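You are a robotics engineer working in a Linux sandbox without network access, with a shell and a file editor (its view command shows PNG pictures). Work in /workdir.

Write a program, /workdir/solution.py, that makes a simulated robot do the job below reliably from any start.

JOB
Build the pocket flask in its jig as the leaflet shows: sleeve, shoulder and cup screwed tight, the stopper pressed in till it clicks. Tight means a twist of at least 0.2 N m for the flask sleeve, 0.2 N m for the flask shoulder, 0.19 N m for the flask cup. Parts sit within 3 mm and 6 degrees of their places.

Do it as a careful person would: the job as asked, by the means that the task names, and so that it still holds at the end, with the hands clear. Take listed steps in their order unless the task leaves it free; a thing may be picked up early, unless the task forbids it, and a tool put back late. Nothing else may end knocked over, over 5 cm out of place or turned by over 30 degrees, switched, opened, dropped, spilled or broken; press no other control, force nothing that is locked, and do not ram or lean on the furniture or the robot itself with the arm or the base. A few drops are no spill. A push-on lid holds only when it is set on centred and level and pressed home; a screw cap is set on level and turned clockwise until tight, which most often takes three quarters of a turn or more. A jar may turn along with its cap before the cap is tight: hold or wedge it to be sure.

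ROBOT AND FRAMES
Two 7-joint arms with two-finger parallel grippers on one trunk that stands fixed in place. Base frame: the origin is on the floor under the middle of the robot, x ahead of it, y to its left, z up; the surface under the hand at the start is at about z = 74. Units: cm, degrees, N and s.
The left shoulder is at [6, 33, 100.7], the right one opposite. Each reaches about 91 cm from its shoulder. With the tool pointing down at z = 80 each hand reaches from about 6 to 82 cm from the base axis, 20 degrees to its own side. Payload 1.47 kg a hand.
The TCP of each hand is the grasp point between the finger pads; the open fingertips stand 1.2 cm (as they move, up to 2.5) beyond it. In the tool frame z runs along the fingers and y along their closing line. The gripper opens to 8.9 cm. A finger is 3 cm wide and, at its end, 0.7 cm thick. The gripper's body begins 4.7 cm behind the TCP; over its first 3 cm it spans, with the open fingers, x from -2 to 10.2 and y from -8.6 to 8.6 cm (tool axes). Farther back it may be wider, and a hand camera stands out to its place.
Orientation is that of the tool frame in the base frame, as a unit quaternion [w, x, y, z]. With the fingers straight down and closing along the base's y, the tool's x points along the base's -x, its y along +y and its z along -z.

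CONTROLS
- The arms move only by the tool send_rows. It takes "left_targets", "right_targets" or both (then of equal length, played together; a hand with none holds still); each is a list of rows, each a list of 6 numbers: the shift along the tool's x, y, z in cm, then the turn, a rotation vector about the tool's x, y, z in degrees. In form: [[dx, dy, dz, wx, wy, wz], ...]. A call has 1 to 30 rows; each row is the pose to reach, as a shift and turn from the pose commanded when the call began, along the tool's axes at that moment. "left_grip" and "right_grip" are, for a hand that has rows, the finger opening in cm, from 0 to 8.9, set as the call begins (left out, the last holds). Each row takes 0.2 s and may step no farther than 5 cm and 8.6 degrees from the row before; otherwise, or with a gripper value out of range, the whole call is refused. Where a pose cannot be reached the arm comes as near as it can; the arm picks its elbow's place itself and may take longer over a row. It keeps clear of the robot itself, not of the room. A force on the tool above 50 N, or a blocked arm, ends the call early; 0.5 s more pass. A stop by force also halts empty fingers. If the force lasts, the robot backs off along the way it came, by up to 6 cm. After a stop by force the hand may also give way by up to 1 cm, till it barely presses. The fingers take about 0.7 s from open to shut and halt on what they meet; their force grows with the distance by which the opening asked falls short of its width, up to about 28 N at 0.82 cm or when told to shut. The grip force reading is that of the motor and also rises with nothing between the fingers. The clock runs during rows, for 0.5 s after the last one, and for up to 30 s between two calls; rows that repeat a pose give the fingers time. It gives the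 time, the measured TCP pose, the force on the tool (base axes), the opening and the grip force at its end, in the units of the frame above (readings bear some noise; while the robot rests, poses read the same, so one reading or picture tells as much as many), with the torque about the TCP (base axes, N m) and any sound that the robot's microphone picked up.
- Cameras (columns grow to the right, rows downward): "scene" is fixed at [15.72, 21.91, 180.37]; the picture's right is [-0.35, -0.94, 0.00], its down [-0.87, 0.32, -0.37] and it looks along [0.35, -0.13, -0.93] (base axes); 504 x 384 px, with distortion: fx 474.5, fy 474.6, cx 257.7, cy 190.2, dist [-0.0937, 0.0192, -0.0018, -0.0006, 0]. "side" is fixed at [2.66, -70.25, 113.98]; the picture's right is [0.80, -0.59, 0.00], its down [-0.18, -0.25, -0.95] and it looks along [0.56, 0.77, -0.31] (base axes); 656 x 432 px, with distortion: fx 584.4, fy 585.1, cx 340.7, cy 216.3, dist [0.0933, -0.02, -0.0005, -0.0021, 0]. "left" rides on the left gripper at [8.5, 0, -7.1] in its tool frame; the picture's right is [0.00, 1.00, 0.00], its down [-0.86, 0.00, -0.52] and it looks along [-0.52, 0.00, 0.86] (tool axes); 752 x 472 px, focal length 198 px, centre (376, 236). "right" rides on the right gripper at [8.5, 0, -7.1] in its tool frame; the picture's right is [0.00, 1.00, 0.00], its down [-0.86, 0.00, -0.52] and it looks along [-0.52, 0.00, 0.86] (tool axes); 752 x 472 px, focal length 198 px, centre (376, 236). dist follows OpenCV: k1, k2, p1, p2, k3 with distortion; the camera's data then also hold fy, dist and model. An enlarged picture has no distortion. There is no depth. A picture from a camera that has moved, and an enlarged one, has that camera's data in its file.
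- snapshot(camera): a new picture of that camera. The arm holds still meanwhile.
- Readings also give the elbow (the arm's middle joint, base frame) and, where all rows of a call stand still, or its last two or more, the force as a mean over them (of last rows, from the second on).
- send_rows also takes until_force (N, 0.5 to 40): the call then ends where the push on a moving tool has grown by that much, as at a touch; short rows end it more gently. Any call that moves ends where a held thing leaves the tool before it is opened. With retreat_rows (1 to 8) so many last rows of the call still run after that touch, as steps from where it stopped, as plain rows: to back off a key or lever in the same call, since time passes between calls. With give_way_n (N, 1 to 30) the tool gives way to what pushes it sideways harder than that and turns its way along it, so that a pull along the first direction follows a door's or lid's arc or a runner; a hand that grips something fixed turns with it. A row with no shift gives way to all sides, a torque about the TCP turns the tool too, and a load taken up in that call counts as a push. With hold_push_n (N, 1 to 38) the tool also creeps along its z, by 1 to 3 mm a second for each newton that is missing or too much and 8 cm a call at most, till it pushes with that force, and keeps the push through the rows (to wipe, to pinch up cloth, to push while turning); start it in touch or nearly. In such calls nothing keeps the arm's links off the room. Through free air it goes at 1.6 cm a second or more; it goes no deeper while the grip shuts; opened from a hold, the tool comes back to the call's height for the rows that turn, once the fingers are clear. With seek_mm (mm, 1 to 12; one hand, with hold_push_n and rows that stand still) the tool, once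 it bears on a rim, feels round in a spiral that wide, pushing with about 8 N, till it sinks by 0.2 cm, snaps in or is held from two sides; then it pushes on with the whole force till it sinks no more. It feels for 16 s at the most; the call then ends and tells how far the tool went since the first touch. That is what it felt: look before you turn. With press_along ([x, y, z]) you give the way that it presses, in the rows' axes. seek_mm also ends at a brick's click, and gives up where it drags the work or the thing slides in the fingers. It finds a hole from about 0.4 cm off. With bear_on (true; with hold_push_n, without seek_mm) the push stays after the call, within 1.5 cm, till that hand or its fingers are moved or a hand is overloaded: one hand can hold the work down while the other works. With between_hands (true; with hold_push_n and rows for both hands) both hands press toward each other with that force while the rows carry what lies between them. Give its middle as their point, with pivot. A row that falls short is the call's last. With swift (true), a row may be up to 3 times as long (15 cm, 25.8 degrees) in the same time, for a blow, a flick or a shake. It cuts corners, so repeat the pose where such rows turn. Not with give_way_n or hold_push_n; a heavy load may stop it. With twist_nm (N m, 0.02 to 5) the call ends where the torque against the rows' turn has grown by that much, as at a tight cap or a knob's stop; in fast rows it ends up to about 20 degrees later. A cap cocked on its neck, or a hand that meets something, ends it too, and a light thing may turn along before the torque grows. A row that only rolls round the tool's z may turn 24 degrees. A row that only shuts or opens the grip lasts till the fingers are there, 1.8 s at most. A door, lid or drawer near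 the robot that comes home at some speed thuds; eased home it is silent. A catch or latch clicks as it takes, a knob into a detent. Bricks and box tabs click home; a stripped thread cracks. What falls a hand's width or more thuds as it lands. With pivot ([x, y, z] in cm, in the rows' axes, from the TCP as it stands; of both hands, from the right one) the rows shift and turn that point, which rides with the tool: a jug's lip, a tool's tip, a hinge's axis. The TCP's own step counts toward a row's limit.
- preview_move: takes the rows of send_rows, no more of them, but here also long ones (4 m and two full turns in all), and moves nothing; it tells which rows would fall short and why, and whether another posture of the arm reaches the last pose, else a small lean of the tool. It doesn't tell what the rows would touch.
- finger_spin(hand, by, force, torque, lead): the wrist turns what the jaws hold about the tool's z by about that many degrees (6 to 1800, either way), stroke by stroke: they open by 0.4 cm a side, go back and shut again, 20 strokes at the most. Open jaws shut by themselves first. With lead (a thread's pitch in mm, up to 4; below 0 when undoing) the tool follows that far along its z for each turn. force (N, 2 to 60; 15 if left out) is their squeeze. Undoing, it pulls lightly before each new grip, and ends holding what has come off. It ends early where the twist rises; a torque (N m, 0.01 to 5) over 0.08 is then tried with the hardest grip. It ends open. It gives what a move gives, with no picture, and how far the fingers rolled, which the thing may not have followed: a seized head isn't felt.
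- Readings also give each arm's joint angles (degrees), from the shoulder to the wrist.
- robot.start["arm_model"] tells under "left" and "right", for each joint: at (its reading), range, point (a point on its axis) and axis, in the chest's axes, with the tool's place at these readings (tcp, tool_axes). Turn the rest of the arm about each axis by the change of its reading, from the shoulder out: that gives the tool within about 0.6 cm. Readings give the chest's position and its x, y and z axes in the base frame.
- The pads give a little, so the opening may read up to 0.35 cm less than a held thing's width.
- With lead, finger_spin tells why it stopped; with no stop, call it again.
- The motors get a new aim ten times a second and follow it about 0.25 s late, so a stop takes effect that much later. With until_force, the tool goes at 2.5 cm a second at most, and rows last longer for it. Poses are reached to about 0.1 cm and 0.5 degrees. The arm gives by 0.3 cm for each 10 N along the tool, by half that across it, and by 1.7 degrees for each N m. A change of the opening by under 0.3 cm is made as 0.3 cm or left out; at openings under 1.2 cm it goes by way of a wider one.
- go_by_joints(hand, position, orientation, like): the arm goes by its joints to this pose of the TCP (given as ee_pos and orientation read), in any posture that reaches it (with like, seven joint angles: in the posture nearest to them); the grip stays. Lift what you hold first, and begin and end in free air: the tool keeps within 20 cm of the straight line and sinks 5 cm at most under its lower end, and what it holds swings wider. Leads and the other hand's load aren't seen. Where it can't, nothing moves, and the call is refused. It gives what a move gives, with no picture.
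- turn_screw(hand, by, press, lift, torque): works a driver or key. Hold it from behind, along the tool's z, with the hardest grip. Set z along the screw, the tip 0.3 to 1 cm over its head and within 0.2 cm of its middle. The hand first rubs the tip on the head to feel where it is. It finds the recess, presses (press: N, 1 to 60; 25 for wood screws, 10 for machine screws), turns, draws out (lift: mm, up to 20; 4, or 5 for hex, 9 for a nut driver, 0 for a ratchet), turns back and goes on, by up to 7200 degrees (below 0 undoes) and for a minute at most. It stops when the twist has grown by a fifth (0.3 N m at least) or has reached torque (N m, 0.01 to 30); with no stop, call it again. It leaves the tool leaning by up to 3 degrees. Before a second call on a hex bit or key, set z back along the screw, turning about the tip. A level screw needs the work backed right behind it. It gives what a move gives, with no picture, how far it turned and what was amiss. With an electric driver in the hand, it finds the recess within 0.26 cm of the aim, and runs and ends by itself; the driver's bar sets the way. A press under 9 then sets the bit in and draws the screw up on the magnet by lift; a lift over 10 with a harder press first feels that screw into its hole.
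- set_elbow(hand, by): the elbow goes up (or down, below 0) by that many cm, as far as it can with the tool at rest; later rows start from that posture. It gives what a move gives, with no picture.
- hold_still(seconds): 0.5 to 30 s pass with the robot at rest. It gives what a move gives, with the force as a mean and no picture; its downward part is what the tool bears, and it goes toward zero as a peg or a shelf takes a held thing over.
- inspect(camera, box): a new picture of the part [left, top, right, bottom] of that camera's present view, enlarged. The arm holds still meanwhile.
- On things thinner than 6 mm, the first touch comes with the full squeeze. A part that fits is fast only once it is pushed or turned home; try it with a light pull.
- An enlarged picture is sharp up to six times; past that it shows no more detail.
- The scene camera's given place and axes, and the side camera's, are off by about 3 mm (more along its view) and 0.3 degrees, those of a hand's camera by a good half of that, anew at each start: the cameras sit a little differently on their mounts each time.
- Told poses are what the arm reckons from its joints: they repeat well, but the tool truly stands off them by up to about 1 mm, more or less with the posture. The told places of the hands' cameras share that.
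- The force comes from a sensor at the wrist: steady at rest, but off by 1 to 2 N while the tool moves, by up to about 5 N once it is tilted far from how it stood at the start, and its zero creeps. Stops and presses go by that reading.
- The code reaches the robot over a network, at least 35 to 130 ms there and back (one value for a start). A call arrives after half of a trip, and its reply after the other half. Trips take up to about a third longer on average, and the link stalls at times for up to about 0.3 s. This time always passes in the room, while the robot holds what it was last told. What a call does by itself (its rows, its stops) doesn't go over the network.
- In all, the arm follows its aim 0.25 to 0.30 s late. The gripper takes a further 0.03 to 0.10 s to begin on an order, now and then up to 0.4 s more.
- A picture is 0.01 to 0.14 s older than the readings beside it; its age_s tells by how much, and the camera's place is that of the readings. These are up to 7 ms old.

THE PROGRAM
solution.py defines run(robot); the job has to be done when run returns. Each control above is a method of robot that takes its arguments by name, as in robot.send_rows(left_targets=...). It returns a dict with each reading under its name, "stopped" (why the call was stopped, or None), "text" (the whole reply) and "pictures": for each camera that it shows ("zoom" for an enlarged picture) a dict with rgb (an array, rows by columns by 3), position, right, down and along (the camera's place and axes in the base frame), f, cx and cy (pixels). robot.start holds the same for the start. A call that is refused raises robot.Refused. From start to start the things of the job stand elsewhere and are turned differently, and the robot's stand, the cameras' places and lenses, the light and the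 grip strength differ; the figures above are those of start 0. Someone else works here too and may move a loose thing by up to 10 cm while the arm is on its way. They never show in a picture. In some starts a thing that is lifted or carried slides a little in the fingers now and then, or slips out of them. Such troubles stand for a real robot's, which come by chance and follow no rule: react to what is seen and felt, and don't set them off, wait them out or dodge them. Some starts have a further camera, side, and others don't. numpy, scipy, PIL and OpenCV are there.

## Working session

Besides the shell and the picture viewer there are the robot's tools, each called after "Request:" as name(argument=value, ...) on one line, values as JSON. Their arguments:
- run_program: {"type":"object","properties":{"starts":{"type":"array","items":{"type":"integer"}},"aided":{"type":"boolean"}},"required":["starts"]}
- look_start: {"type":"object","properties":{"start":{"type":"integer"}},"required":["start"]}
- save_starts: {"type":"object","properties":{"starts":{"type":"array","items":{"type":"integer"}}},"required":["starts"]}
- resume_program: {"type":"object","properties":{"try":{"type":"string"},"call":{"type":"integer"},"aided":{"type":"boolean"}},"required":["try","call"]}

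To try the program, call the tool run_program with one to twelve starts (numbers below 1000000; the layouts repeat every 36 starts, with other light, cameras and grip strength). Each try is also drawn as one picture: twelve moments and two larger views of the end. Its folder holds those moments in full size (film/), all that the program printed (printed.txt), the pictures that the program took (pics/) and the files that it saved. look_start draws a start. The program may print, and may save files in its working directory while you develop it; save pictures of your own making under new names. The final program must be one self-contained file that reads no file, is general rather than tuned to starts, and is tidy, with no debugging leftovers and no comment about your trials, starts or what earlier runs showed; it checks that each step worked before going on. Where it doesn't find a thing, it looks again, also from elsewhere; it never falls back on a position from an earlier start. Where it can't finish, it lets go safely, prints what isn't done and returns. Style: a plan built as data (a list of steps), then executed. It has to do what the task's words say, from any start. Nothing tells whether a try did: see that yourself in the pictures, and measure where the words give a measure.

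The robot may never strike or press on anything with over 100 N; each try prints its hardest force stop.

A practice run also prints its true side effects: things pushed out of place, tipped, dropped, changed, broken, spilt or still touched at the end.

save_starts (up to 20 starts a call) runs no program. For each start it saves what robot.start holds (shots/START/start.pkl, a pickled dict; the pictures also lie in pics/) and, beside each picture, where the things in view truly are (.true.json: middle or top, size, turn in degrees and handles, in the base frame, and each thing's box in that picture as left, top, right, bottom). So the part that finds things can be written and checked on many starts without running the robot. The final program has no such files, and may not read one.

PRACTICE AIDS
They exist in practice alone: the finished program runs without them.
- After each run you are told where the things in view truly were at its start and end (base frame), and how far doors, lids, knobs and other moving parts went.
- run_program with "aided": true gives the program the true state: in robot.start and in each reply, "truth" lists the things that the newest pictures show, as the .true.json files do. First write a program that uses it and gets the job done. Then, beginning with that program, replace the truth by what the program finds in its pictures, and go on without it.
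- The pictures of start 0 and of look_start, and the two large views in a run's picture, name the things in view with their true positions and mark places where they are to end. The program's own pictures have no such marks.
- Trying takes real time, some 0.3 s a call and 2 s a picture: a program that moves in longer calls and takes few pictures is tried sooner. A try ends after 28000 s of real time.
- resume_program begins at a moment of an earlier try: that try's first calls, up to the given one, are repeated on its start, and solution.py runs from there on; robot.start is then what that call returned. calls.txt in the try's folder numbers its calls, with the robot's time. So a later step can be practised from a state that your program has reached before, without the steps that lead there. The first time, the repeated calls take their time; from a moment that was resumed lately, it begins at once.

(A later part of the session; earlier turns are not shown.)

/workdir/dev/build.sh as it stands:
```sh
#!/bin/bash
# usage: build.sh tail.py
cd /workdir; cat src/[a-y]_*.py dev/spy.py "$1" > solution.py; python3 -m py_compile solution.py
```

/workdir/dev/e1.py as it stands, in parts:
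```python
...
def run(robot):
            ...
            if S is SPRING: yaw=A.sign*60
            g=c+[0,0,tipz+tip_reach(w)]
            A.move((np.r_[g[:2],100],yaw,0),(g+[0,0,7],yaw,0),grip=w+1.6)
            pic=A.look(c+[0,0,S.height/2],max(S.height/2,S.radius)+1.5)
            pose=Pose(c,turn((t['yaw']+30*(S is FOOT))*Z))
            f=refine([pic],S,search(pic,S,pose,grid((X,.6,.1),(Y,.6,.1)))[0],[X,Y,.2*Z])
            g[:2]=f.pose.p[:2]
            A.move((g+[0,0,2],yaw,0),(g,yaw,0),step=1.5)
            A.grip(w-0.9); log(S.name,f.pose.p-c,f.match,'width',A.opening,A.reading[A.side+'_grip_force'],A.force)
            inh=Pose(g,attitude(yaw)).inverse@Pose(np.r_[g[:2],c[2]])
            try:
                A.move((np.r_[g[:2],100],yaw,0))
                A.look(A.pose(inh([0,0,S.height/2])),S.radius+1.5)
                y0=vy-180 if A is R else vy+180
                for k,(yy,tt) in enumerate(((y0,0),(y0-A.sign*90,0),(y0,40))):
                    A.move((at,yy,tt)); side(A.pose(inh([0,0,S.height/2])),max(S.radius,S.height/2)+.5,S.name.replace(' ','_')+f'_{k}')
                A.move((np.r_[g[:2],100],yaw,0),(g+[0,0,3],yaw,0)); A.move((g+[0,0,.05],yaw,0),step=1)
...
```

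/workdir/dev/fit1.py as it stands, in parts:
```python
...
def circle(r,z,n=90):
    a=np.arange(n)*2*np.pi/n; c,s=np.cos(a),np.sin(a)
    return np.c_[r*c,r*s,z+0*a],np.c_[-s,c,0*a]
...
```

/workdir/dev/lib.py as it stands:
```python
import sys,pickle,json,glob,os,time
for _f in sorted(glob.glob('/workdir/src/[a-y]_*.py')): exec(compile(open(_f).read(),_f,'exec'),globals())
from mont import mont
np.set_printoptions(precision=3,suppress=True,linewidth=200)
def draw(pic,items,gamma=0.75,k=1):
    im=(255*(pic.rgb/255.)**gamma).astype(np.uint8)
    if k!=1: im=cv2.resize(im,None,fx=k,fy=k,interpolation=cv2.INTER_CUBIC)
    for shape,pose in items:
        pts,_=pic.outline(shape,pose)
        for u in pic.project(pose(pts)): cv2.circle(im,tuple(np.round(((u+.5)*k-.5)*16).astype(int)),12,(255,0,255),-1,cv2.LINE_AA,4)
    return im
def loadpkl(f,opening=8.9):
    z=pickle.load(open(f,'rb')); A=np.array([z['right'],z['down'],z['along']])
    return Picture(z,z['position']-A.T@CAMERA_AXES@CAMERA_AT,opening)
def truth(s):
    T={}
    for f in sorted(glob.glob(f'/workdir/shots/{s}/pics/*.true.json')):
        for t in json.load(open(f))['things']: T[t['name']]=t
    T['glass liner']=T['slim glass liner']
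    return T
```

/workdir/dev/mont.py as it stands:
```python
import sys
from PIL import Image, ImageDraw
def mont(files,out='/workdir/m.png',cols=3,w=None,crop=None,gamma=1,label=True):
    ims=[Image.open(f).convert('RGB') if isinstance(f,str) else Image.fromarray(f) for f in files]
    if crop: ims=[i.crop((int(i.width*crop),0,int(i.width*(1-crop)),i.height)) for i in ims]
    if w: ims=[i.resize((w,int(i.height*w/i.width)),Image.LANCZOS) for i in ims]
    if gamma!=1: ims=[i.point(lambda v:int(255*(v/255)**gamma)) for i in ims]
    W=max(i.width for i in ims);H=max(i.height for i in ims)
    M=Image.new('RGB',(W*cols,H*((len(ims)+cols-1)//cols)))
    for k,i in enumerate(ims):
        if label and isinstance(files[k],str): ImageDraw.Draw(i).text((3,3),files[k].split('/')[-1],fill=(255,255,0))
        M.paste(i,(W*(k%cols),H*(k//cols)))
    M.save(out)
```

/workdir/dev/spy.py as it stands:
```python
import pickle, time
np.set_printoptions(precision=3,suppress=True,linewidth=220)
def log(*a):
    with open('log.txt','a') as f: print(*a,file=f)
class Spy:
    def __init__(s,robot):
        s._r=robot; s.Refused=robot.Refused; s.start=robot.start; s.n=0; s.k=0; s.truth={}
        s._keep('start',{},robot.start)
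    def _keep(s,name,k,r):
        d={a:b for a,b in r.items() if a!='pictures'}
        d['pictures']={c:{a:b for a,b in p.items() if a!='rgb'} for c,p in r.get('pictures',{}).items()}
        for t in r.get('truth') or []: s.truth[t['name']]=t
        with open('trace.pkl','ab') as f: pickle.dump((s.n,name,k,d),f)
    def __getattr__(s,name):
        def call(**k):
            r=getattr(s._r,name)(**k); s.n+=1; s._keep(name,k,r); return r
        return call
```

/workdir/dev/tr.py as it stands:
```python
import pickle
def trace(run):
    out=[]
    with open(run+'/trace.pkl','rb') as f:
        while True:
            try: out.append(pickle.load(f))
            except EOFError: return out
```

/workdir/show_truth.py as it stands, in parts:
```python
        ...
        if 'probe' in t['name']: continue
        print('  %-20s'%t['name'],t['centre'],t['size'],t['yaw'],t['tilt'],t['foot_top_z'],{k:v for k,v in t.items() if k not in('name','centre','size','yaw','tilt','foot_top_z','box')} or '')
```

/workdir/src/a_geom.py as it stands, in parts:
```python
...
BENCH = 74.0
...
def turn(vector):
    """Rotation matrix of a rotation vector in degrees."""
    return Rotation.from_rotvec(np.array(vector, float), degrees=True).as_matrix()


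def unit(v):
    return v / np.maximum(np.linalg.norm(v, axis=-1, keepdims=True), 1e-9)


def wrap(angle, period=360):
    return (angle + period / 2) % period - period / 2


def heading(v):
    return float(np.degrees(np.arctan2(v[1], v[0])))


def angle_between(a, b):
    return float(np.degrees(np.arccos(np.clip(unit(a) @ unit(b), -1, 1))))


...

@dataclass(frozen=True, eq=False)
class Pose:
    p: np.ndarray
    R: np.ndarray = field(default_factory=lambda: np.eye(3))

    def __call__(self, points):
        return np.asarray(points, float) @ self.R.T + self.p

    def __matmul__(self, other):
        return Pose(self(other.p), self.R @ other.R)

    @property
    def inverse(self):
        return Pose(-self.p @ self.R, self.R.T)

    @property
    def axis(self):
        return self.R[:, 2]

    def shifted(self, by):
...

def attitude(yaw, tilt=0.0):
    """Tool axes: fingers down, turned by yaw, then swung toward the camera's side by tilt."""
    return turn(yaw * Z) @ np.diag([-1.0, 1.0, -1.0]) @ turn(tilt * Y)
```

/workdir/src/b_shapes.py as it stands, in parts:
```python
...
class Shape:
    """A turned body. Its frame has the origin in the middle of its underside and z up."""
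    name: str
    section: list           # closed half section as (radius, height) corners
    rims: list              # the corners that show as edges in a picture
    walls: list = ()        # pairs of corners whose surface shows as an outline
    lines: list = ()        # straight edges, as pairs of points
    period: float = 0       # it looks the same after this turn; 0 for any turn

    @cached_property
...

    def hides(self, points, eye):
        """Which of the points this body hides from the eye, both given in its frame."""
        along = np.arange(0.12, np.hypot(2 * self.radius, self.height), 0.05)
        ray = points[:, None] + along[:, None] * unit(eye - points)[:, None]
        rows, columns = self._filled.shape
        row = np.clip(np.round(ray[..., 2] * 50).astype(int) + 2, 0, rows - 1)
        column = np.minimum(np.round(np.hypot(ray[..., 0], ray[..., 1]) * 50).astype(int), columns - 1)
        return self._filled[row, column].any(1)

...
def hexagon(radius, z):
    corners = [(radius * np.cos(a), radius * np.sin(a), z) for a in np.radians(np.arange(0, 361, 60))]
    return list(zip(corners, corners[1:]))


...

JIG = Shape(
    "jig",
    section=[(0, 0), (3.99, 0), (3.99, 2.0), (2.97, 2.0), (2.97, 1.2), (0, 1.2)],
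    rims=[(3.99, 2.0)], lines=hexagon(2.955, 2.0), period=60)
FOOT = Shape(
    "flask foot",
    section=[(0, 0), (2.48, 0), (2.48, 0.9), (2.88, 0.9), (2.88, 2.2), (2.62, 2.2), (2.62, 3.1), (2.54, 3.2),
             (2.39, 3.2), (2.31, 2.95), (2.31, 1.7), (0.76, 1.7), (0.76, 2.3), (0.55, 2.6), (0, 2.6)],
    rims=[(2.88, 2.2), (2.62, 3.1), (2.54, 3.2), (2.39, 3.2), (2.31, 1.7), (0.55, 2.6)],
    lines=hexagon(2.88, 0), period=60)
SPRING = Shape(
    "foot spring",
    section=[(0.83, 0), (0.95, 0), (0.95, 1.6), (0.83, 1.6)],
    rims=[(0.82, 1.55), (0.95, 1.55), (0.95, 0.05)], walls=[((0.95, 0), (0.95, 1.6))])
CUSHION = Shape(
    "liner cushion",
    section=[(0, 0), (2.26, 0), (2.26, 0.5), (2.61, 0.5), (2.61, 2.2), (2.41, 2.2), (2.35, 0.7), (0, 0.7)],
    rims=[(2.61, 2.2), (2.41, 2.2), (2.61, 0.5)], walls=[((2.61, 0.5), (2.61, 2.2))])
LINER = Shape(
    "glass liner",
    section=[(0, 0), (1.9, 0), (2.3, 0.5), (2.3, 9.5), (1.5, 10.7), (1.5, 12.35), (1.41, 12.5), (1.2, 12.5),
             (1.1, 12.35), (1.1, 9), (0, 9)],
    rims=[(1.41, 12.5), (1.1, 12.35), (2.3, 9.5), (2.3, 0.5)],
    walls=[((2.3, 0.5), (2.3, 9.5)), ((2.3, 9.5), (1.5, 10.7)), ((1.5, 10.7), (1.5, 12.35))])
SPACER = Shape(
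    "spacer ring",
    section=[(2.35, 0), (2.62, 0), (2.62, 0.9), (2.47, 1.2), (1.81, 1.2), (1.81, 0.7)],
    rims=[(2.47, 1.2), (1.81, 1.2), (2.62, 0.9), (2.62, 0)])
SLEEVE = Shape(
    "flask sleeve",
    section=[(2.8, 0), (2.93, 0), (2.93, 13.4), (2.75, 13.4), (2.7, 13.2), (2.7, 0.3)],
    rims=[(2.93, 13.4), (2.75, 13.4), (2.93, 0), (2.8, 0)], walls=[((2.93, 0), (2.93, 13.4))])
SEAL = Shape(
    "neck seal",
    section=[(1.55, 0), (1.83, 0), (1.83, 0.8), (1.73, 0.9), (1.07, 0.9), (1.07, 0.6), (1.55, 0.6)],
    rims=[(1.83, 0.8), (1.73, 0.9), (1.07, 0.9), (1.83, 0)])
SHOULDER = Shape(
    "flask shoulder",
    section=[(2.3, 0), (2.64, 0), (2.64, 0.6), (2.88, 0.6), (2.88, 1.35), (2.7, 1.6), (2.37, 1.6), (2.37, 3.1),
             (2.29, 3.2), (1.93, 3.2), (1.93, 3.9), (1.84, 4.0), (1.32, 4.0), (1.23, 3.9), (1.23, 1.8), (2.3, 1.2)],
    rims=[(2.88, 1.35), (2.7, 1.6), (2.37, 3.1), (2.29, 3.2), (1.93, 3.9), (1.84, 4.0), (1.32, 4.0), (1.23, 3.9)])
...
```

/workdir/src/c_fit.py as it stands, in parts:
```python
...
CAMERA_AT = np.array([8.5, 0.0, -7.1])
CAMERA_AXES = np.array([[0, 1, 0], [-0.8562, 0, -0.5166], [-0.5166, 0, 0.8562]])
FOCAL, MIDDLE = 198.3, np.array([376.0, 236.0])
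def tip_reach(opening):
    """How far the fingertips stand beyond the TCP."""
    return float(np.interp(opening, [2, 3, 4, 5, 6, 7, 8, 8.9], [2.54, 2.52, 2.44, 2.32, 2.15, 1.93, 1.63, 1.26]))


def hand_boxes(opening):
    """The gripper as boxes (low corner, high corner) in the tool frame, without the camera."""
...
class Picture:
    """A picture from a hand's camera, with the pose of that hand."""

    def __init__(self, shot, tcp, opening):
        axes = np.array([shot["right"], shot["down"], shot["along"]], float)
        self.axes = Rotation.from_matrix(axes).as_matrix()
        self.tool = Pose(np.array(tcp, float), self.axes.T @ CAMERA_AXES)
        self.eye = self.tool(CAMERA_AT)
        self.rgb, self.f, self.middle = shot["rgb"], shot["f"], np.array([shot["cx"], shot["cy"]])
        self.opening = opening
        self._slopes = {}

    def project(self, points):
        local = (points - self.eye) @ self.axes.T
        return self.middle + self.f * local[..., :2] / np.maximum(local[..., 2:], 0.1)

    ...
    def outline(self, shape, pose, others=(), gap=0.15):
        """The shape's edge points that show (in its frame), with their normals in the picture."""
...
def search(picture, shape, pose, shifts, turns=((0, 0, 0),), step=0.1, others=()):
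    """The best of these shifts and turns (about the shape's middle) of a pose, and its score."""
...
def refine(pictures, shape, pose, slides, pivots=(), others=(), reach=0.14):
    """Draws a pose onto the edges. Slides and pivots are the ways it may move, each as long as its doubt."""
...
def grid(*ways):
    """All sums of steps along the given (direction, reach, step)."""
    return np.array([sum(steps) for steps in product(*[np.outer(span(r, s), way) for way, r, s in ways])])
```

```bash
cd /workdir; python3 - <<'E'
s=open('src/b_shapes.py').read()
i=s.index('JIG = Shape(')
s=s[:i]+'''JIG = Shape(
    "jig",
    section=[(0, 0), (3.99, 0), (3.99, 2.0), (2.97, 2.0), (2.97, 1.2), (0, 1.2)],
    rims=[(3.99, 2.0)], lines=hexagon(2.955, 2.0), period=60)
STAND = Shape(
    "round stand",
    section=[(0, 0), (3.03, 0), (3.03, 2.8), (2.45, 2.8), (2.45, 0.8), (0, 0.8)],
    rims=[(3.03, 2.8), (2.45, 2.8)])
FOOT = Shape(
    "flask foot",
    section=[(0, 0), (2.48, 0), (2.48, 0.9), (2.88, 0.9), (2.88, 2.2), (2.62, 2.2), (2.62, 3.1), (2.54, 3.2),
             (2.39, 3.2), (2.31, 2.95), (2.31, 1.7), (0.76, 1.7), (0.76, 2.3), (0.55, 2.6), (0, 2.6)],
    rims=[(2.88, 2.2), (2.62, 3.1), (2.54, 3.2), (2.39, 3.2), (2.31, 1.7), (0.55, 2.6)],
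    lines=hexagon(2.88, 0), period=60)
SPRING = Shape(
    "foot spring",
    section=[(0.83, 0), (0.97, 0), (0.97, 1.6), (0.83, 1.6)],
    rims=[(0.82, 1.55), (0.95, 1.55), (0.95, 0.05)], walls=[((0.95, 0), (0.95, 1.6))])
CUSHION = Shape(
    "liner cushion",
    section=[(0, 0), (2.26, 0), (2.26, 0.5), (2.61, 0.5), (2.61, 2.2), (2.41, 2.2), (2.35, 0.7), (0, 0.7)],
    rims=[(2.61, 2.2), (2.41, 2.2), (2.61, 0.5)], walls=[((2.61, 0.5), (2.61, 2.2))])
LINER = Shape(
    "glass liner",
    section=[(0, 0), (1.9, 0), (2.28, 0.7), (2.28, 9.9), (1.5, 10.85), (1.5, 12.4), (1.42, 12.5), (1.21, 12.5),
             (1.09, 12.35), (1.09, 9), (0, 9)],
    rims=[(1.42, 12.5), (1.09, 12.35), (2.28, 9.9), (2.28, 0.7)],
    walls=[((2.28, 0.7), (2.28, 9.9)), ((2.28, 9.9), (1.5, 10.85)), ((1.5, 10.85), (1.5, 12.4))])
SPACER = Shape(
    "spacer ring",
    section=[(2.35, 0), (2.6, 0), (2.6, 0.9), (2.47, 1.2), (1.81, 1.2), (1.81, 0.7)],
    rims=[(2.47, 1.2), (1.81, 1.2), (2.6, 0.9), (2.6, 0)])
SLEEVE = Shape(
    "flask sleeve",
    section=[(2.8, 0), (2.93, 0), (2.93, 13.4), (2.75, 13.4), (2.7, 13.2), (2.7, 0.3)],
    rims=[(2.93, 13.4), (2.75, 13.4), (2.93, 0), (2.8, 0)], walls=[((2.93, 0), (2.93, 13.4))])
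SEAL = Shape(
    "neck seal",
    section=[(1.55, 0), (1.83, 0), (1.83, 0.8), (1.73, 0.9), (1.07, 0.9), (1.07, 0.6), (1.55, 0.6)],
    rims=[(1.83, 0.8), (1.73, 0.9), (1.07, 0.9), (1.83, 0)])
SHOULDER = Shape(
    "flask shoulder",
    section=[(2.3, 0), (2.65, 0), (2.65, 0.7), (2.87, 0.7), (2.87, 1.6), (2.7, 1.8), (2.37, 1.8), (2.37, 3.3),
             (2.28, 3.4), (1.95, 3.4), (1.95, 3.9), (1.84, 4.0), (1.32, 4.0), (1.22, 3.9), (1.22, 1.8), (2.3, 1.2)],
    rims=[(2.87, 1.6), (2.7, 1.8), (2.37, 3.3), (2.28, 3.4), (1.95, 3.9), (1.84, 4.0), (1.32, 4.0), (1.22, 3.9)])
RING = Shape(
    "carrying ring",
    section=[(2.4, 0), (2.87, 0), (2.87, 0.6), (2.4, 0.6)],
    rims=[(2.87, 0.6), (2.4, 0.6)],
    lines=[((2.9, y, 0.3), (4.2, y, 0.3)) for y in (-1.07, -0.66, 0.66, 1.07)]
    + [((x, -0.5, 0.3), (x, 0.5, 0.3)) for x in (4.52, 4.9)], period=360)
STOPPER = Shape(
    "flask stopper",
    section=[(0, 0), (1.18, 0), (1.18, 1.1), (1.6, 1.1), (1.6, 2.5), (1.5, 2.6), (0, 2.6)],
    rims=[(1.6, 2.5), (1.5, 2.6), (1.6, 1.1)], walls=[((1.6, 1.1), (1.6, 2.5))])
BEAKER = Shape(
    "inner beaker",
    section=[(2.05, 0), (2.25, 0), (2.25, 2.3), (2.12, 2.6), (0, 2.6), (0, 2.4), (2.05, 2.4)],
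    rims=[(2.12, 2.6), (2.25, 2.3), (2.25, 0)], walls=[((2.25, 0), (2.25, 2.3))])
CUP = Shape(
    "flask cup",
    section=[(2.45, 0), (2.77, 0), (2.77, 3.6), (2.62, 4.0), (0, 4.0), (0, 3.8), (2.45, 3.8)],
    rims=[(2.62, 4.0), (2.77, 3.6), (2.77, 0)], walls=[((2.77, 0), (2.77, 3.6))])


'''
open('src/b_shapes.py','w').write(s)
E
cd dev; python3 - <<'E'
from tr import trace
import glob
for run in sorted(glob.glob('/workdir/runs/*')):
    try: T=trace(run)
    except Exception as e: continue
    for n,name,k,d in T:
        if name=='preview_move': print(run,n,{a:b for a,b in d.items()}); 
E
grep -h -i "fall short\|preview" /workdir/runs/*/printed.txt /workdir/runs/*/log.txt 2>/dev/null | head -8 | cut -c1-600
```

```text
right hand would fall short: row 1 (row 1: the arm is stretched; short by 18.1 cm and 0.0 degrees; no clear posture reaches the last pose from here)
```

```bash
cd /workdir; python3 - <<'E'
s=open('src/a_geom.py').read()
i=s.index('def attitude(')
s=s[:i]+'''@dataclass(frozen=True, eq=False)
class Stance:
    """A tool pose: fingers down, turned by yaw, then swung toward the camera's side by tilt."""
    p: np.ndarray
    yaw: float
    tilt: float = 0.0

    @cached_property
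    def pose(self):
        return Pose(self.p, turn(self.yaw * Z) @ np.diag([-1.0, 1.0, -1.0]) @ turn(self.tilt * Y))

    def shifted(self, by):
        return Stance(self.p + by, self.yaw, self.tilt)

    def at_height(self, z):
        return self.shifted((z - self.p[2]) * Z)


'''
open('src/a_geom.py','w').write(s)
s=open('src/c_fit.py').read()
s=s.replace('''    def __init__(self, shot, tcp, opening):''','''    def __init__(self, shot, tcp, opening, mount=CAMERA_AT):''').replace('self.eye = self.tool(CAMERA_AT)','self.eye = self.tool(mount)')
open('src/c_fit.py','w').write(s)
E
cat > src/f_arm.py <<'E'
# ---------------------------------------------------------------- the arms

UPPER_ARM, FOREARM, WRIST_OFFSET, TOOL_LENGTH = 29.77, 35.12, 7.6, 24.7
STRETCH = 64.3              # the wrist's farthest distance from the shoulder


class Trouble(Exception):
    """A step did not go as meant; it may be tried again."""


class Arm:
    def __init__(self, robot, side):
        self.robot, self.side = robot, side
        self.sign = 1 if side == "left" else -1
        self.shoulder = np.array(robot.start["arm_model"][side]["point"][0]) + robot.start["chest position"]
        self.mount = CAMERA_AT
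        self.reading = robot.start
        self.aim = self.pose        # the pose last commanded, from which rows are counted

    def read(self, name):
        return self.reading[f"{self.side}_{name}"]

    @property
    def pose(self):
        w, x, y, z = self.read("orientation")
        return Pose(np.array(self.read("ee_pos")), Rotation.from_quat([x, y, z, w]).as_matrix())

    @property
    def opening(self):
        return self.read("gripper_width")

    @property
    def force(self):
        return np.array(self.reading.get(self.side + "_mean force", self.read("force")))

    @property
    def stance(self):
        """The commanded pose, with its yaw counted as the last joint stands."""
        yaw = heading(self.aim.R[:, 1]) - 90
        tilt = np.degrees(np.arctan2(self.aim.R[2, 0], -self.aim.R[2, 2]))
        middle = heading(self.aim.p - self.shoulder) + 180 + self.sign * self.read("joint angles")[6]
        return Stance(self.aim.p, middle + wrap(yaw - middle), tilt)

    def unwound(self, stance):
        """The same stance with the yaw that the last joint reaches without passing its stop."""
        middle = heading(stance.p - self.shoulder) + 180
        return Stance(stance.p, middle + wrap(stance.yaw - middle), stance.tilt)

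    def posture(self, pose):
        """With the elbow up: the wrist as seen from the shoulder, and the way of the forearm."""
        knuckle = forearm = pose.p - TOOL_LENGTH * pose.axis - self.shoulder
        for _ in range(3):
            wrist = knuckle - WRIST_OFFSET * unit(forearm - (forearm @ pose.axis) * pose.axis)
            length, way = np.linalg.norm(wrist), unit(wrist)
            cosine = (FOREARM ** 2 + length ** 2 - UPPER_ARM ** 2) / (2 * FOREARM * length)
            bend = np.arccos(np.clip(cosine, -1, 1)) + np.radians(12.4)
            forearm = way * np.cos(bend) - unit(Z - way[2] * way) * np.sin(bend)
        return wrist, forearm

    def strain(self, stance):
        """How near the arm comes to a limit of its joints: 0 at ease, 1 or more where it cannot stand so."""
        wrist, forearm = self.posture(stance.pose)
        local = stance.pose.R.T @ forearm
        level_twist = wrap(stance.yaw - heading(stance.p - self.shoulder) - 180)
        twist = level_twist + wrap(heading(local) - level_twist)
        length = np.linalg.norm(wrist)
        return max(0, 1 + (length - STRETCH) / 2.5, 1 + (23 - length) / 5,
                   1 + (max(abs(twist), abs(level_twist)) - 160) / 30, 1 + (abs(twist - level_twist) - 75) / 30,
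                   1 + (20 - angle_between(local, Z)) / 15)

    def drawn_in(self, stance, limit):
        """The stance, brought toward the shoulder if the wrist would be farther away than the limit."""
        wrist, _ = self.posture(stance.pose)
        excess = np.hypot(*wrist[:2]) - np.sqrt(max(limit ** 2 - wrist[2] ** 2, 0))
        return stance.shifted(-max(excess, 0) * unit(wrist * [1, 1, 0]))

    def call(self, control, **arguments):
        """Runs a control that leaves the tool at rest."""
        self.reading = getattr(self.robot, control)(hand=self.side, **arguments)
        self.aim = self.pose

    def send(self, poses, grip=None, **options):
        """Plays poses as rows; returns why the call was stopped, if it was."""
        steps = [self.aim.inverse @ pose for pose in poses]
        options[self.side + "_targets"] = [
            np.r_[step.p, Rotation.from_matrix(step.R).as_rotvec(degrees=True)].tolist() for step in steps]
        if grip is not None:
            options[self.side + "_grip"] = float(np.clip(grip, 0, 8.9))
        self.reading = self.robot.send_rows(**options)
        stopped = self.reading["stopped"]
        self.aim, now = poses[-1], self.pose
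        astray = stopped or "hold_push_n" in options or np.linalg.norm(now.p - self.aim.p) > 0.3
        trust = 1.0 if astray else 0.25 if np.linalg.norm(self.force) < 3 else 0.0
        twist = Rotation.from_matrix(now.R @ self.aim.R.T).as_rotvec(degrees=True)
        self.aim = Pose(self.aim.p + trust * (now.p - self.aim.p), turn(trust * twist) @ self.aim.R)
        return stopped

    def line(self, *stops, step=3.6):
        """Stances in even steps from where the tool stands through the stops."""
        stances = [self.stance]
        for stop in map(self.unwound, stops):
            start = np.r_[stances[-1].p, stances[-1].yaw, stances[-1].tilt]
            way = np.r_[stop.p, stop.yaw, stop.tilt] - start
            count = int(np.ceil(max(np.linalg.norm(way[:3]) / step, np.linalg.norm(way[3:]) / 7.5)))
            stances += [Stance(s[:3], *s[3:]) for s in start + np.outer(np.arange(1, count + 1), way) / max(count, 1)]
        return stances[1:] or stances

    def follow(self, stances, grip=None):
        """Goes through the stances and comes to rest, keeping the elbow up on the way."""
        for first in range(0, len(stances), 12):
            poses = [stance.pose for stance in stances[first:first + 12]]
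            stopped = self.send(poses + poses[-1:] * 2 * (first + 12 >= len(stances)), grip)
            if stopped:
                raise Trouble(stopped)
            wrist, _ = self.posture(self.aim)
            if abs(unit(np.cross(wrist, Z)) @ (self.read("elbow") - self.shoulder)) > 7:
                self.call("set_elbow", by=20)

    def move(self, *stops, grip=None, step=3.6):
        self.follow(self.line(*stops, step=step), grip)

    def feel(self, goal, force=3.0, step=0.25):
        """Goes slowly to the goal, allowing for how the tool stands off its aim; tells whether it touched."""
        way = goal - self.pose.p
        count = int(np.clip(np.ceil(np.linalg.norm(way) / step), 1, 28))
        poses = [self.aim.shifted(way * (k + 1) / count) for k in range(count)]
        return bool(self.send(poses + poses[-1:] * 2, until_force=force))

    def grip(self, opening):
        self.send([self.aim] * 4, opening)

    def look(self, point=None, radius=None):
        """A picture from the hand's camera: all it sees, or enlarged round a ball at this point."""
        if point is None:
            shot = self.robot.snapshot(camera=self.side)["pictures"][self.side]
        else:
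            local = CAMERA_AXES @ (self.pose.inverse(point) - CAMERA_AT)
            stretch = np.linalg.norm(local) / local[2]
            half = np.clip(FOCAL * radius * stretch / local[2], 40, 235) * MIDDLE / MIDDLE[1]
            middle = np.clip(MIDDLE + FOCAL * local[:2] / local[2], half, 2 * MIDDLE - half)
            box = [int(v) for v in np.r_[middle - half, middle + half]]
            shot = self.robot.inspect(camera=self.side, box=box)["pictures"]["zoom"]
        return Picture(shot, self.pose.p, self.opening, self.mount)


E
cd dev; cat > t5.py <<'E'
from lib import *
from tr import trace
T=trace('/workdir/runs/010_start2')
class R: start=pickle.load(open('/workdir/shots/2/start.pkl','rb'))
for side in('right','left'):
  A=Arm(R,side); last=None
  for n,name,k,d in T:
    A.reading=d; A.aim=A.pose
    if last is not None and np.linalg.norm(A.pose.p-last)<.5: continue
    last=A.pose.p
    w,f=A.posture(A.pose); loc=A.pose.R.T@f; s=A.stance
    print(side,A.pose.p,'yaw %.0f tilt %.0f'%(s.yaw,s.tilt),A.read('joint angles'),'len %.1f q6 %.0f twist %.0f lvl %.0f strain %.2f'%(np.linalg.norm(w),angle_between(loc,Z),heading(loc),wrap(s.yaw-heading(s.p-A.shoulder)-180),A.strain(s)))
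E
python3 t5.py
```

```text
right [ 44.3  -32.89  98.67] yaw 360 tilt 0 [72.0, -38.9, -58.4, 129.3, -33.4, 76.3, -150.7] len 38.2 q6 66 twist 180 lvl 180 strain 1.66
right [ 45.   -29.95 108.04] yaw 270 tilt -0 [21.6, -17.7, -14.4, 115.7, -4.4, 81.4, -81.6] len 44.9 q6 81 twist 86 lvl 86 strain 0.00
right [ 54.96  -9.98 103.95] yaw 180 tilt -0 [26.7, 12.5, -1.7, 89.5, 0.3, 78.2, 24.8] len 54.3 q6 79 twist -25 lvl -25 strain 0.00
right [ 69.94 -20.06 104.04] yaw 180 tilt 25 [49.5, 21.3, -43.6, 92.6, 13.2, 47.4, 4.3] len 53.2 q6 47 twist -17 lvl -11 strain 0.00
right [ 34.96 -29.95  99.93] yaw 90 tilt -0 [33.3, -40.4, -21.6, 143.7, -14.2, 75.0, 110.4] len 32.2 q6 73 twist -96 lvl -96 strain 0.00
right [ 34.96 -30.04  79.95] yaw 90 tilt -0 [23.7, -15.5, -20.3, 164.4, -10.3, 30.6, 103.1] len 21.9 q6 31 twist -96 lvl -96 strain 1.23
right [ 34.96 -30.    99.99] yaw 90 tilt -0 [22.5, -38.3, -13.3, 143.9, -8.4, 73.8, 104.5] len 32.2 q6 73 twist -96 lvl -96 strain 0.00
right [ 55.01  -9.97 104.05] yaw 270 tilt -0 [2.8, 13.6, 26.0, 89.4, -6.2, 78.4, -60.8] len 54.3 q6 78 twist 65 lvl 65 strain 0.00
right [ 70.06 -19.99 103.95] yaw 180 tilt 25 [-23.3, 21.7, 43.5, 91.7, -27.4, 50.2, 28.6] len 53.3 q6 47 twist -17 lvl -11 strain 0.00
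right [ 40.04 -35.96 104.01] yaw 270 tilt 0 [31.2, -31.4, -28.4, 130.0, -14.6, 78.6, -80.9] len 38.6 q6 77 twist 95 lvl 95 strain 0.00
left [ 44.21  13.49 101.17] yaw -0 tilt 0 [40.4, -9.4, -12.4, 119.4, -2.1, 69.9, -151.2] len 43.4 q6 70 twist -153 lvl -153 strain 0.77
left [ 44.99  29.99 104.02] yaw 90 tilt -0 [24.7, -18.0, -17.4, 122.3, -5.7, 74.9, -80.2] len 42.1 q6 75 twist -85 lvl -85 strain 0.00
left [ 45.72  41.45 103.95] yaw 89 tilt 0 [19.0, -15.7, -27.5, 119.3, -7.2, 75.1, -96.5] len 43.3 q6 75 twist -103 lvl -103 strain 0.00
left [60.02 35.   99.98] yaw 180 tilt 0 [27.5, 14.7, -33.8, 95.9, 8.6, 72.0, -8.1] len 52.2 q6 72 twist -2 lvl -2 strain 0.00
left [ 59.99  29.78 100.24] yaw 180 tilt 0 [-37.7, 17.5, 47.7, 95.3, -13.5, 73.1, 12.3] len 52.4 q6 72 twist 3 lvl 3 strain 0.00
```

```bash
cd /workdir; cat > src/d_bench.py <<'E'
# ---------------------------------------------------------------- room for the hand

LEAFLET_SLOPE, LEAFLET_HEIGHT = np.radians(58), 27.0


def box_points(low, high, gap):
    """Points along the twelve edges of a box."""
    points = []
    for corner in product(*zip(low, high)):
        for k in np.flatnonzero(corner == low):
            count = int((high[k] - low[k]) / gap) + 2
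            points.append(corner + np.outer(np.linspace(0, high[k] - low[k], count), np.eye(3)[k]))
    return np.concatenate(points)


def hand_balls(opening):
    """The hand, its camera and the wrist as rows of x, y, z and radius in the tool frame."""
    boxes = list(hand_boxes(opening)) + [np.array([(6.9, -1.3, -9.5), (10.2, 1.3, -6.4)])]
    edges = np.concatenate([box_points(low, high, 0.8 if high[2] > 0 else 3.0) for low, high in boxes])
    edges = np.unique(edges.round(2), axis=0)
    round_ones = [(6.5, 0, -9.8, 0.9), (4.5, 0, -11.3, 0.9), (0, 0, -15, 5), (0, 0, -20, 5.5), (0, 0, -24.7, 7.5)]
    return np.r_[np.c_[edges, np.zeros(len(edges))], round_ones]


def load_balls(shape, grasp):
    """A held part, in the same form."""
    ring = [(shape.radius * np.cos(a), shape.radius * np.sin(a)) for a in np.radians(np.arange(0, 360, 30))]
    points = grasp([(x, y, z) for x, y in ring for z in np.linspace(0, shape.height, int(shape.height / 3) + 2)])
    return np.c_[points, np.zeros(len(points))]


@dataclass
class Bench:
    """What is known to stand where."""
    things: dict            # shape: pose
    wall: float             # y of the wall on the left
    rack: float             # y at which the tall things on the right begin
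    leaflet: float          # x of the leaflet's foot
    corner: np.ndarray      # x and y of the first cell of the map
    bare: np.ndarray        # map, 4 cells a cm: how far it is to anything that is not the bench's top
    flat: np.ndarray        # the same, counting only what is not among the things

    def on_map(self, chart, points):
        cell = np.round((points[..., :2] - self.corner) * 4).astype(int)
        return chart[np.clip(cell[..., 0], 0, chart.shape[0] - 1), np.clip(cell[..., 1], 0, chart.shape[1] - 1)]

    def room(self, poses, balls, skip=(), floor=BENCH):
        """For each tool pose, the least distance of the balls from all things but those to skip."""
        points = np.array([pose(balls[:, :3]) for pose in poses])
        x, y, z = points[..., 0], points[..., 1], points[..., 2] - BENCH
        gaps = [self.wall - 1.5 - y, np.maximum(y - self.rack, z - 21),
                np.maximum((self.leaflet - x) * np.sin(LEAFLET_SLOPE) + z * np.cos(LEAFLET_SLOPE), z - LEAFLET_HEIGHT),
                np.where(balls[:, 2] < -3, z - 1.2, np.inf)]
        if floor < BENCH + 0.5:
            gaps.append(np.hypot(self.on_map(self.flat, points), np.maximum(z - 1.2, 0) * 2) + 0.1)
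        for shape, pose in self.things.items():
            if shape not in skip:
                gaps.append(shape.distance(pose.inverse(points)))
        return (np.min(gaps, axis=0) - balls[:, 3]).min(1)


E
python3 - <<'E'
s=open('/workdir/src/b_shapes.py').read()
s=s.replace('''    def hides(self, points, eye):''','''    def distance(self, points):
        """How far points in its frame are from the cylinder round it; below 0 inside."""
        out = np.hypot(points[..., 0], points[..., 1]) - self.radius
        up = np.abs(points[..., 2] - self.height / 2) - self.height / 2
        return np.hypot(np.maximum(out, 0), np.maximum(up, 0)) + np.minimum(np.maximum(out, up), 0)

    def hides(self, points, eye):''')
open('/workdir/src/b_shapes.py','w').write(s)
E
cat > dev/e3.py <<'E'
from PIL import Image
from dataclasses import replace
@dataclass
class Step:
    part: Shape
    base: Shape
    seat: float
    width: float
    low: float
    finish: str='set'
PLAN=[Step(FOOT,JIG,1.2,5.76,1.1),Step(SPRING,FOOT,2.9,2.03,1.0),Step(CUSHION,FOOT,4.5,5.2,1.0),Step(LINER,CUSHION,5.0,4.55,7.3),
 Step(SPACER,LINER,14.9,5.2,.3),Step(SLEEVE,SPACER,3.4,5.86,11,'screw'),Step(SEAL,LINER,16.9,3.66,.3),Step(SHOULDER,SLEEVE,16.1,5.74,.85,'screw'),
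 Step(RING,SHOULDER,17.9,5.76,.1),Step(STOPPER,SHOULDER,19,3.2,1.4,'press'),Step(BEAKER,SHOULDER,19.5,4.5,1.0),Step(CUP,SHOULDER,18.5,5.55,1.2,'screw')]
def tpose(S,t):
    c=np.array(t['centre'])
    if S is RING: return Pose(np.r_[c[:2]+[0,1.05],75.95],turn(t['yaw']*Z))
    if t['tilt']>45:
        R=turn(t['yaw']*Z)@turn(90*Y); return Pose(np.r_[c[:2],74+S.radius]-R[:,2]*S.height/2,R)
    return Pose(np.r_[c[:2],t['foot_top_z'][0]],turn((t['yaw']+30*(S is FOOT))*Z))
def stance_for(step,pose,yaw,lean):
    cam=turn(yaw*Z)@-X
    phi=np.degrees(np.arctan2(-pose.axis@cam,pose.axis[2]))
    s=Stance(np.zeros(3),yaw,lean+phi)
    long=step.part.height>8
    hold=step.low+(0 if long else 1.1*abs(np.sin(np.radians(lean))))
    return s.shifted(pose([0,0,hold])+((1.2 if long else 0)-tip_reach(step.width))*s.pose.axis)
class Job:
    def __init__(s,robot):
        s.robot=robot; T=robot.truth; T['glass liner']=T['slim glass liner']
        s.arms=[Arm(robot,'left'),Arm(robot,'right')]
        J=np.r_[np.array(T['carrying ring']['centre'][:2])+[-6.15,24.5],74]
        th={JIG:Pose(J),STAND:Pose(J+[5,16.3,0])}
        for st in PLAN: th[st.part]=tpose(st.part,T[st.part.name])
        s.bench=Bench(th,J[1]+54,J[1]-49,J[0]+21,np.zeros(2),np.full((2,2),9.),np.full((2,2),9.))
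        s.built=[JIG]
    def travel(s,arm,goal,opening,load=None,grip=True):
        balls=hand_balls(max(opening,arm.opening))
        if load: balls=np.r_[balls,load_balls(*load)]
        skip=[load[0]] if load else []
        start=arm.stance; goal=arm.unwound(goal)
        ends=s.bench.room([start.pose,goal.pose],balls,skip)
        limit=max(63.3,*(np.linalg.norm(arm.posture(e.pose)[0]) for e in (start,goal)))
        for h in np.arange(max(start.p[2],goal.p[2]),125,2.):
            path=[arm.drawn_in(x,limit) for x in arm.line(start.at_height(h),goal.at_height(h),goal)]
            if s.bench.room([x.pose for x in path],balls,skip).min()>=min(2,*(ends-.1)): break
        else: raise Trouble('no way')
        arm.follow(path,opening if grip else None)
    def park(s,arm):
        g=Stance(np.array([38,arm.sign*35,106.]),arm.sign*90)
        if np.linalg.norm(arm.pose.p-g.p)>1: s.travel(arm,g,arm.opening,grip=False)
    def costs(s,arm,stances,opening,skip,lift):
        balls=hand_balls(opening)
        room=s.bench.room([x.pose for x in stances],balls,skip)
        strain=np.array([max(arm.strain(x),arm.strain(x.shifted(lift*Z))) for x in stances])
        return 6*np.maximum(1.3-room,0)**2+100*(room<0.1)+2*strain**2+100*(strain>=1)
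    def choose(s,step):
        pose=s.bench.things[step.part]; best=None
        seat=Pose(s.bench.things[JIG].p+step.seat*Z)
        lying=abs(pose.axis[2])<.7
        for arm in s.arms:
            for lean in ((-60,-52,-45,-38,38,45,52,60) if lying else (0,8,-8,15,-15,22,-22,30)):
                yaws=[heading(pose.axis),heading(pose.axis)+180] if lying else np.arange(0,360,10.)
                picks=[stance_for(step,pose,y,lean) for y in yaws]
                c1=s.costs(arm,picks,step.width+1.6,[step.part],5)+np.array([100*(abs(x.tilt)>65) for x in picks])
                if step.part is RING: c1+=100*(np.abs(np.sin(np.radians(yaws+90)))>.55)
                ys=np.arange(0,360,10.)
                puts=[stance_for(step,seat,y,lean) for y in ys]
                c2=s.costs(arm,puts,step.width+1.0,[step.part]+s.built,16 if step.part is SLEEVE else 5)
                tot=c1[:,None]+c2+np.abs(wrap(np.array(yaws)[:,None]-ys))*(10 if step.part is RING else .002)+(0 if lying else .08*abs(lean))
                i,j=np.unravel_index(tot.argmin(),tot.shape)
                c=tot[i,j]+.01*np.linalg.norm(pose.p-arm.shoulder)
                if best is None or c<best[0]: best=(c,arm,yaws[i],ys[j],lean)
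        log('choose',step.part.name,best[0],best[1].side,best[2:])
        return best[1:]
    def others(s,S): return [(a,s.bench.things[a]) for a in s.built if a is not S]
    def calibrate(s,arm):
        J=s.bench.things[JIG]; az=heading(J.p-arm.shoulder); res=[]
        s.park(s.arms[1-s.arms.index(arm)])
        for yaw in (az+90,az+270):
            s.travel(arm,arm.drawn_in(Stance(J.p+[0,0,11],yaw),63.5),7)
            pic=arm.look(J.p+2*Z,5)
            f=refine([pic],JIG,search(pic,JIG,J,grid((X,.8,.1),(Y,.8,.1)))[0],[X,Y,Z],[3*Z])
            res.append((f.pose.p,pic.tool.R)); log('cal',arm.side,f.pose.p,f.match,heading(f.pose.R[:,0]))
        A=np.vstack([np.c_[np.eye(3)[:,:2],-R] for p,R in res]); b=np.concatenate([p-BENCH*Z for p,R in res])
        x=np.linalg.lstsq(A,b,rcond=None)[0]
        arm.mount=arm.mount+x[2:]; s.bench.things[JIG]=Pose(np.r_[x[:2],BENCH],f.pose.R); log('mount',x)
    def side(s,c,rad,nm):
        sc=s.robot.start['pictures'].get('side')
        d=c-sc['position']; z=d@sc['along']; x=d@sc['right']/z; y=d@sc['down']/z; r2=x*x+y*y; k=1+sc['dist'][0]*r2+sc['dist'][1]*r2*r2
        u=sc['cx']+sc['f']*x*k; v=sc['cy']+sc['f']*y*k; hh=max(36,sc['f']*rad/z); W,H=sc['rgb'].shape[1::-1]; hw=hh*W/H
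        u=np.clip(u,hw,W-hw); v=np.clip(v,hh,H-hh)
        z=s.robot.inspect(camera='side',box=[int(u-hw),int(v-hh),int(u+hw),int(v+hh)])['pictures']['zoom']
        Image.fromarray(z['rgb']).save(nm+'.png')
    def keep(s,pic,items,nm):
        im=(255*(pic.rgb/255.)**.7).astype(np.uint8)
        for shape,pose,oth in items:
            for u in pic.project(pose(pic.outline(shape,pose,oth)[0])): cv2.circle(im,tuple(np.round(u*16).astype(int)),10,(255,0,255),-1,cv2.LINE_AA,4)
        Image.fromarray(im).save(nm+'.png'); pic._slopes={}
        pickle.dump((pic.rgb,{k:(v if k!='tool' else (v.p,v.R)) for k,v in pic.__dict__.items() if k!='rgb'},[(a.name,b.p,b.R) for a,b,_ in items]),open(nm+'.pkl','wb'))
    def do(s,step):
        S=step.part; nm=S.name.split()[-1]; B=s.bench
        arm,yaw,yaw2,lean=s.choose(step)
        s.park(s.arms[1-s.arms.index(arm)])
        pose=B.things[S]; g=stance_for(step,pose,yaw,lean); lying=abs(pose.axis[2])<.7
        top=74+2*S.radius if lying else pose.p[2]+S.height
        s.travel(arm,g.at_height(top+4.5),step.width+1.6)
        mid=pose([0,0,S.height/2]); pic=arm.look(mid,np.hypot(S.radius,S.height/2)+1)
        turns=[a*Z for a in ((-4,-2,0,2,4) if S in(FOOT,RING) or lying else (0,))]
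        f=refine([pic],S,search(pic,S,pose,grid((X,.6,.1),(Y,.6,.1)),turns)[0],[X,Y,.02*Z],[3*Z]*(len(turns)>1))
        s.keep(pic,[(S,f.pose,[])],nm+'_0')
        log(nm,'seen',f.pose.p-pose.p,f.match,heading(f.pose.R[:,0])-heading(pose.R[:,0]))
        pose=B.things[S]=f.pose
        if lying: yaw=yaw+wrap(heading(pose.axis)-yaw,180)
        g=stance_for(step,pose,yaw,lean)
        arm.move(g.at_height(top+3))
        t=arm.feel(g.p,4,.45); log(' down',t,arm.pose.p-g.p,arm.force)
        inh=arm.pose.inverse@pose
        arm.grip(step.width-.9); log(' grip',arm.opening,arm.read('grip_force'),arm.force)
        arm.move(arm.stance.shifted(3*Z),step=1.5)
        base=B.things[step.base]; J=B.things[JIG]
        seat=Pose(np.r_[J.p[:2],74+step.seat])
        if S is FOOT: yaw2=yaw2+wrap(heading(J.R[:,0])-(heading(pose.R[:,0])+yaw2-yaw),60)
        stack=max(B.things[a].p[2]+a.height for a in s.built)
        g=stance_for(step,seat,yaw2,lean).shifted((stack+2-seat.p[2])*Z)
        s.travel(arm,g,arm.opening,(S,inh),grip=False)
        held=arm.pose@inh; btop=base([0,0,step.base.height]); htop=held([0,0,S.height])
        pic=arm.look((btop+htop)/2,(htop[2]-btop[2])/2+max(S.radius,step.base.radius)+.5)
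        cam=unit(arm.pose.R[:,0]*[1,1,0]); sidew=arm.pose.R[:,1]
        h0=search(pic,S,held,grid((cam,.3,.1),(sidew,.2,.1)))[0]
        hf=refine([pic],S,h0,[X,Y,Z],[3*sidew,3*cam]+[3*Z]*(S in (FOOT,RING)))
        h=refine([pic],S,h0,[X,Y],[3*Z]*(S in (FOOT,RING)))
        oth=s.others(step.base)+[(S,h.pose)]
        b0=search(pic,step.base,base,grid((X,.5,.1),(Y,.5,.1),(Z,.3,.1)),others=oth)[0]
        bf=refine([pic],step.base,b0,[X,Y,Z],others=oth)
        b=refine([pic],step.base,Pose(np.r_[b0.p[:2],base.p[2]],b0.R),[X,Y],others=oth)
        s.keep(pic,[(S,h.pose,[]),(step.base,bf.pose,oth)],nm+'_1')
        T=arm.pose.R
        log(' held',T.T@(h.pose.p-held.p),h.match,'free',T.T@(hf.pose.p-held.p),hf.match,'axis',T.T@(hf.pose.axis-held.axis)*57,'yaw',heading(h.pose.R[:,0]))
        log(' base',b.pose.p-J.p,b.match,'free',bf.pose.p-J.p,bf.match)
        tgt=(b.pose.p if b.match>bf.match-.1 else bf.pose.p)[:2]
        st=arm.stance
        if S is FOOT: st=Stance(st.p,st.yaw+wrap(heading(J.R[:,0])-heading(h.pose.R[:,0]),60),st.tilt)
        inh=arm.pose.inverse@h.pose
        def at(z): return np.r_[tgt,z]-arm.pose.R@inh.p
        entry=stack if S is not SPRING else 74+step.seat+.9
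        arm.move(Stance(at(stack+.5),st.yaw,st.tilt),step=1)
        if S is SPRING: t=arm.feel(at(74+step.seat+.6))
        else:
            t=False
            for z in np.arange(stack-4,seat.p[2]+1,-4.):
                t=t or arm.feel(at(z),3,.3)
            t=t or arm.feel(at(seat.p[2]-1.0),3,.2)
        now=arm.pose@inh
        log(' put',t,'underside',now.p-J.p,'force',arm.force,arm.read('torque'),arm.reading.get('sound'),arm.reading['stopped'])
        s.side(now([0,0,S.height/2]),max(4,S.height/2+2),nm+'_2')
        if step.finish=='press':
            arm.send([arm.aim]*15,hold_push_n=12); log(' press',(arm.pose@inh).p-J.p,arm.force,arm.reading['text'].split('elbow')[-1])
        arm.grip(step.width+1.0); log(' released',arm.force)
        B.things[S]=Pose(np.r_[tgt,now.p[2] if S is not SPRING else seat.p[2]],now.R); s.built.append(S)
        if step.finish=='screw':
            if lean:
                arm.move(arm.stance.at_height(now.p[2]+S.height+4.5),step=1.5)
                st=stance_for(step,B.things[S],yaw2,0)
                arm.move(st.at_height(now.p[2]+S.height+3.5)); arm.feel(st.p,4,.45)
            for k in range(3):
                z0=arm.pose.p[2]; t0=arm.reading['time_s']
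                arm.call('finger_spin',by=900,force=25,torque=.3,lead=3.)
                log(' spin dz',arm.pose.p[2]-z0,'dt',arm.reading['time_s']-t0,arm.reading['stopped'],arm.opening,arm.stance.yaw,'|',arm.reading['text'].split('elbow')[-1], [k for k in arm.reading if not k.startswith(('left','right'))])
                B.things[S]=B.things[S].shifted((arm.pose.p[2]-z0)*Z)
                if 'twist' in arm.reading['text'] or 'tight' in arm.reading['text']: break
        stack=max(B.things[a].p[2]+a.height for a in s.built)
        arm.move(arm.stance.at_height(stack+5),step=1.5)
        p=B.things[S]; pic=arm.look(p([0,0,S.height]),S.radius+1.5); oth=s.others(S)
        f=refine([pic],S,search(pic,S,p,grid((X,.3,.1),(Y,.3,.1),(Z,.8,.1)),others=oth)[0],[X,Y,Z],others=oth)
        s.keep(pic,[(S,f.pose,oth)],nm+'_3'); s.side(p([0,0,S.height/2]),max(4,S.height/2+2),nm+'_4')
        log(' after',f.pose.p-J.p,f.match,'truth',s.robot.truth[S.name if S is not LINER else 'slim glass liner'],'call',s.robot.n,'t',arm.reading['time_s'])
        if f.match>.5: B.things[S]=f.pose
def run(robot):
    job=Job(Spy(robot))
    for arm in job.arms[::-1]: job.calibrate(arm)
    for step in PLAN:
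        try: job.do(step)
        except Trouble as e: log('TROUBLE',e); return
E
dev/build.sh dev/e3.py; cd dev; cat > t6.py <<'E'
from lib import *
exec(open('/workdir/dev/e3.py').read())
log=print
class R:
    def __init__(s,n): s.start=pickle.load(open(f'/workdir/shots/{n}/start.pkl','rb')); s.truth=truth(n)
for n in map(int,sys.argv[1:]):
    print('==',n); j=Job(R(n))
    for st in PLAN:
        t=time.time(); j.choose(st); j.bench.things[st.part]=Pose(j.bench.things[JIG].p+st.seat*Z); j.built.append(st.part)
    print(time.time()-t)
E
python3 t6.py 0 5 | sed 's/np.float64//g'
```

```text
== 0
choose flask foot 1.0849213908166342 left ((180.0), (180.0), -8)
choose foot spring 0.7525503358331583 left ((70.0), (70.0), 0)
choose liner cushion 0.7822854171201397 right ((110.0), (110.0), 0)
choose glass liner 0.498916435888817 right ((90.0), (90.0), 0)
choose spacer ring 1.096690277978413 left ((170.0), (170.0), -8)
choose flask sleeve 115.99304855534193 right (-173.0, (110.0), -38)
choose neck seal 0.7090919778466956 right ((160.0), (160.0), 0)
choose flask shoulder 0.640501834596288 right ((90.0), (90.0), 0)
choose carrying ring 0.7518858734141457 right ((240.0), (240.0), 0)
choose flask stopper 0.6823531417088955 left ((30.0), (30.0), 0)
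choose inner beaker 1.183289853107321 right ((290.0), (280.0), 8)
choose flask cup 0.6897267647409372 left ((30.0), (30.0), 0)
0.5768721103668213
== 5
choose flask foot 0.5964133046805713 right ((90.0), (90.0), 0)
choose foot spring 0.5598396466846556 left ((20.0), (20.0), 0)
choose liner cushion 0.7228059421449161 left ((30.0), (30.0), 0)
choose glass liner 0.7221650988520562 right ((90.0), (90.0), 0)
choose spacer ring 0.7977336768069478 right ((110.0), (110.0), 0)
choose flask sleeve 184.5069195598371 left (134.0, (60.0), 60)
choose neck seal 0.7079099024593455 right ((150.0), (150.0), 0)
choose flask shoulder 0.6263896790337465 left ((20.0), (20.0), 0)
choose carrying ring 0.6314752014133255 right ((90.0), (90.0), 0)
choose flask stopper 0.5851410342814799 left ((40.0), (40.0), 0)
choose inner beaker 1.0142167299935871 right ((90.0), (90.0), 0)
choose flask cup 0.6486746719273074 right ((90.0), (90.0), 0)
0.732297420501709
```

```bash
cd /workdir/dev; cat > t7.py <<'E'
from lib import *
exec(open('/workdir/dev/e3.py').read())
log=print
class R:
    def __init__(s,n): s.start=pickle.load(open(f'/workdir/shots/{n}/start.pkl','rb')); s.truth=truth(n)
for n in range(36):
    j=Job(R(n))
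    for st in PLAN[:5]:
        j.bench.things[st.part]=Pose(j.bench.things[JIG].p+st.seat*Z); j.built.append(st.part)
    step=PLAN[5]; pose=j.bench.things[SLEEVE]; seat=Pose(j.bench.things[JIG].p+step.seat*Z); out=[]
    for arm in j.arms:
      for lean in (-70,-60,-52,-45,-38,-30,30,38,45,52,60,70,80,90):
        yaw=heading(pose.axis)+180*(lean<0)
        p=stance_for(step,pose,yaw,lean)
        c1=j.costs(arm,[p],7.5,[SLEEVE],5)[0]
        if c1>50: continue
        puts=[stance_for(step,seat,y,lean) for y in np.arange(0,360,15.)]
        c2=j.costs(arm,puts,6.9,[SLEEVE]+j.built,16)
        if c2.min()<50: out.append('%s%d:%.1f+%.1f'%(arm.side[0],lean,c1,c2.min()))
    print(n,pose([0,0,11])[:2].round(),round(heading(pose.axis)),' '.join(out))
E
python3 t7.py
```

```text
0 [55. 38.] -173 
1 [49.  5.] -175 
2 [81. 19.] -33 
3 [48. 28.] -7 
4 [59. 26.] 128 
5 [46. 10.] -46 
6 [75. 38.] -8 
7 [60. 50.] 95 
8 [56. 39.] 168 
9 [43. 35.] 88 
10 [46. 44.] -58 
11 [50. 32.] -36 
12 [51. 44.] 50 
13 [55. 32.] 19 
14 [56. 42.] -177 
15 [80. 28.] 29 
16 [71. 33.] -46 
17 [43. 28.] 58 
18 [76. 44.] 53 
19 [75. 41.] -144 
20 [45. 22.] -56 
21 [59. 29.] 35 
22 [78. 19.] 38 
23 [73. 36.] 83 
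24 [67. 26.] -119 
25 [56. 12.] -147 
26 [59. 32.] -123 
27 [76. 32.] -16 
28 [53. 38.] 11 
29 [44. 23.] 152 
30 [50. 32.] -169 
31 [70.  6.] -75 
32 [63. 52.] 56 
33 [64. 33.] 44 
34 [43.  9.] -65 
35 [44. 36.] -5 
```

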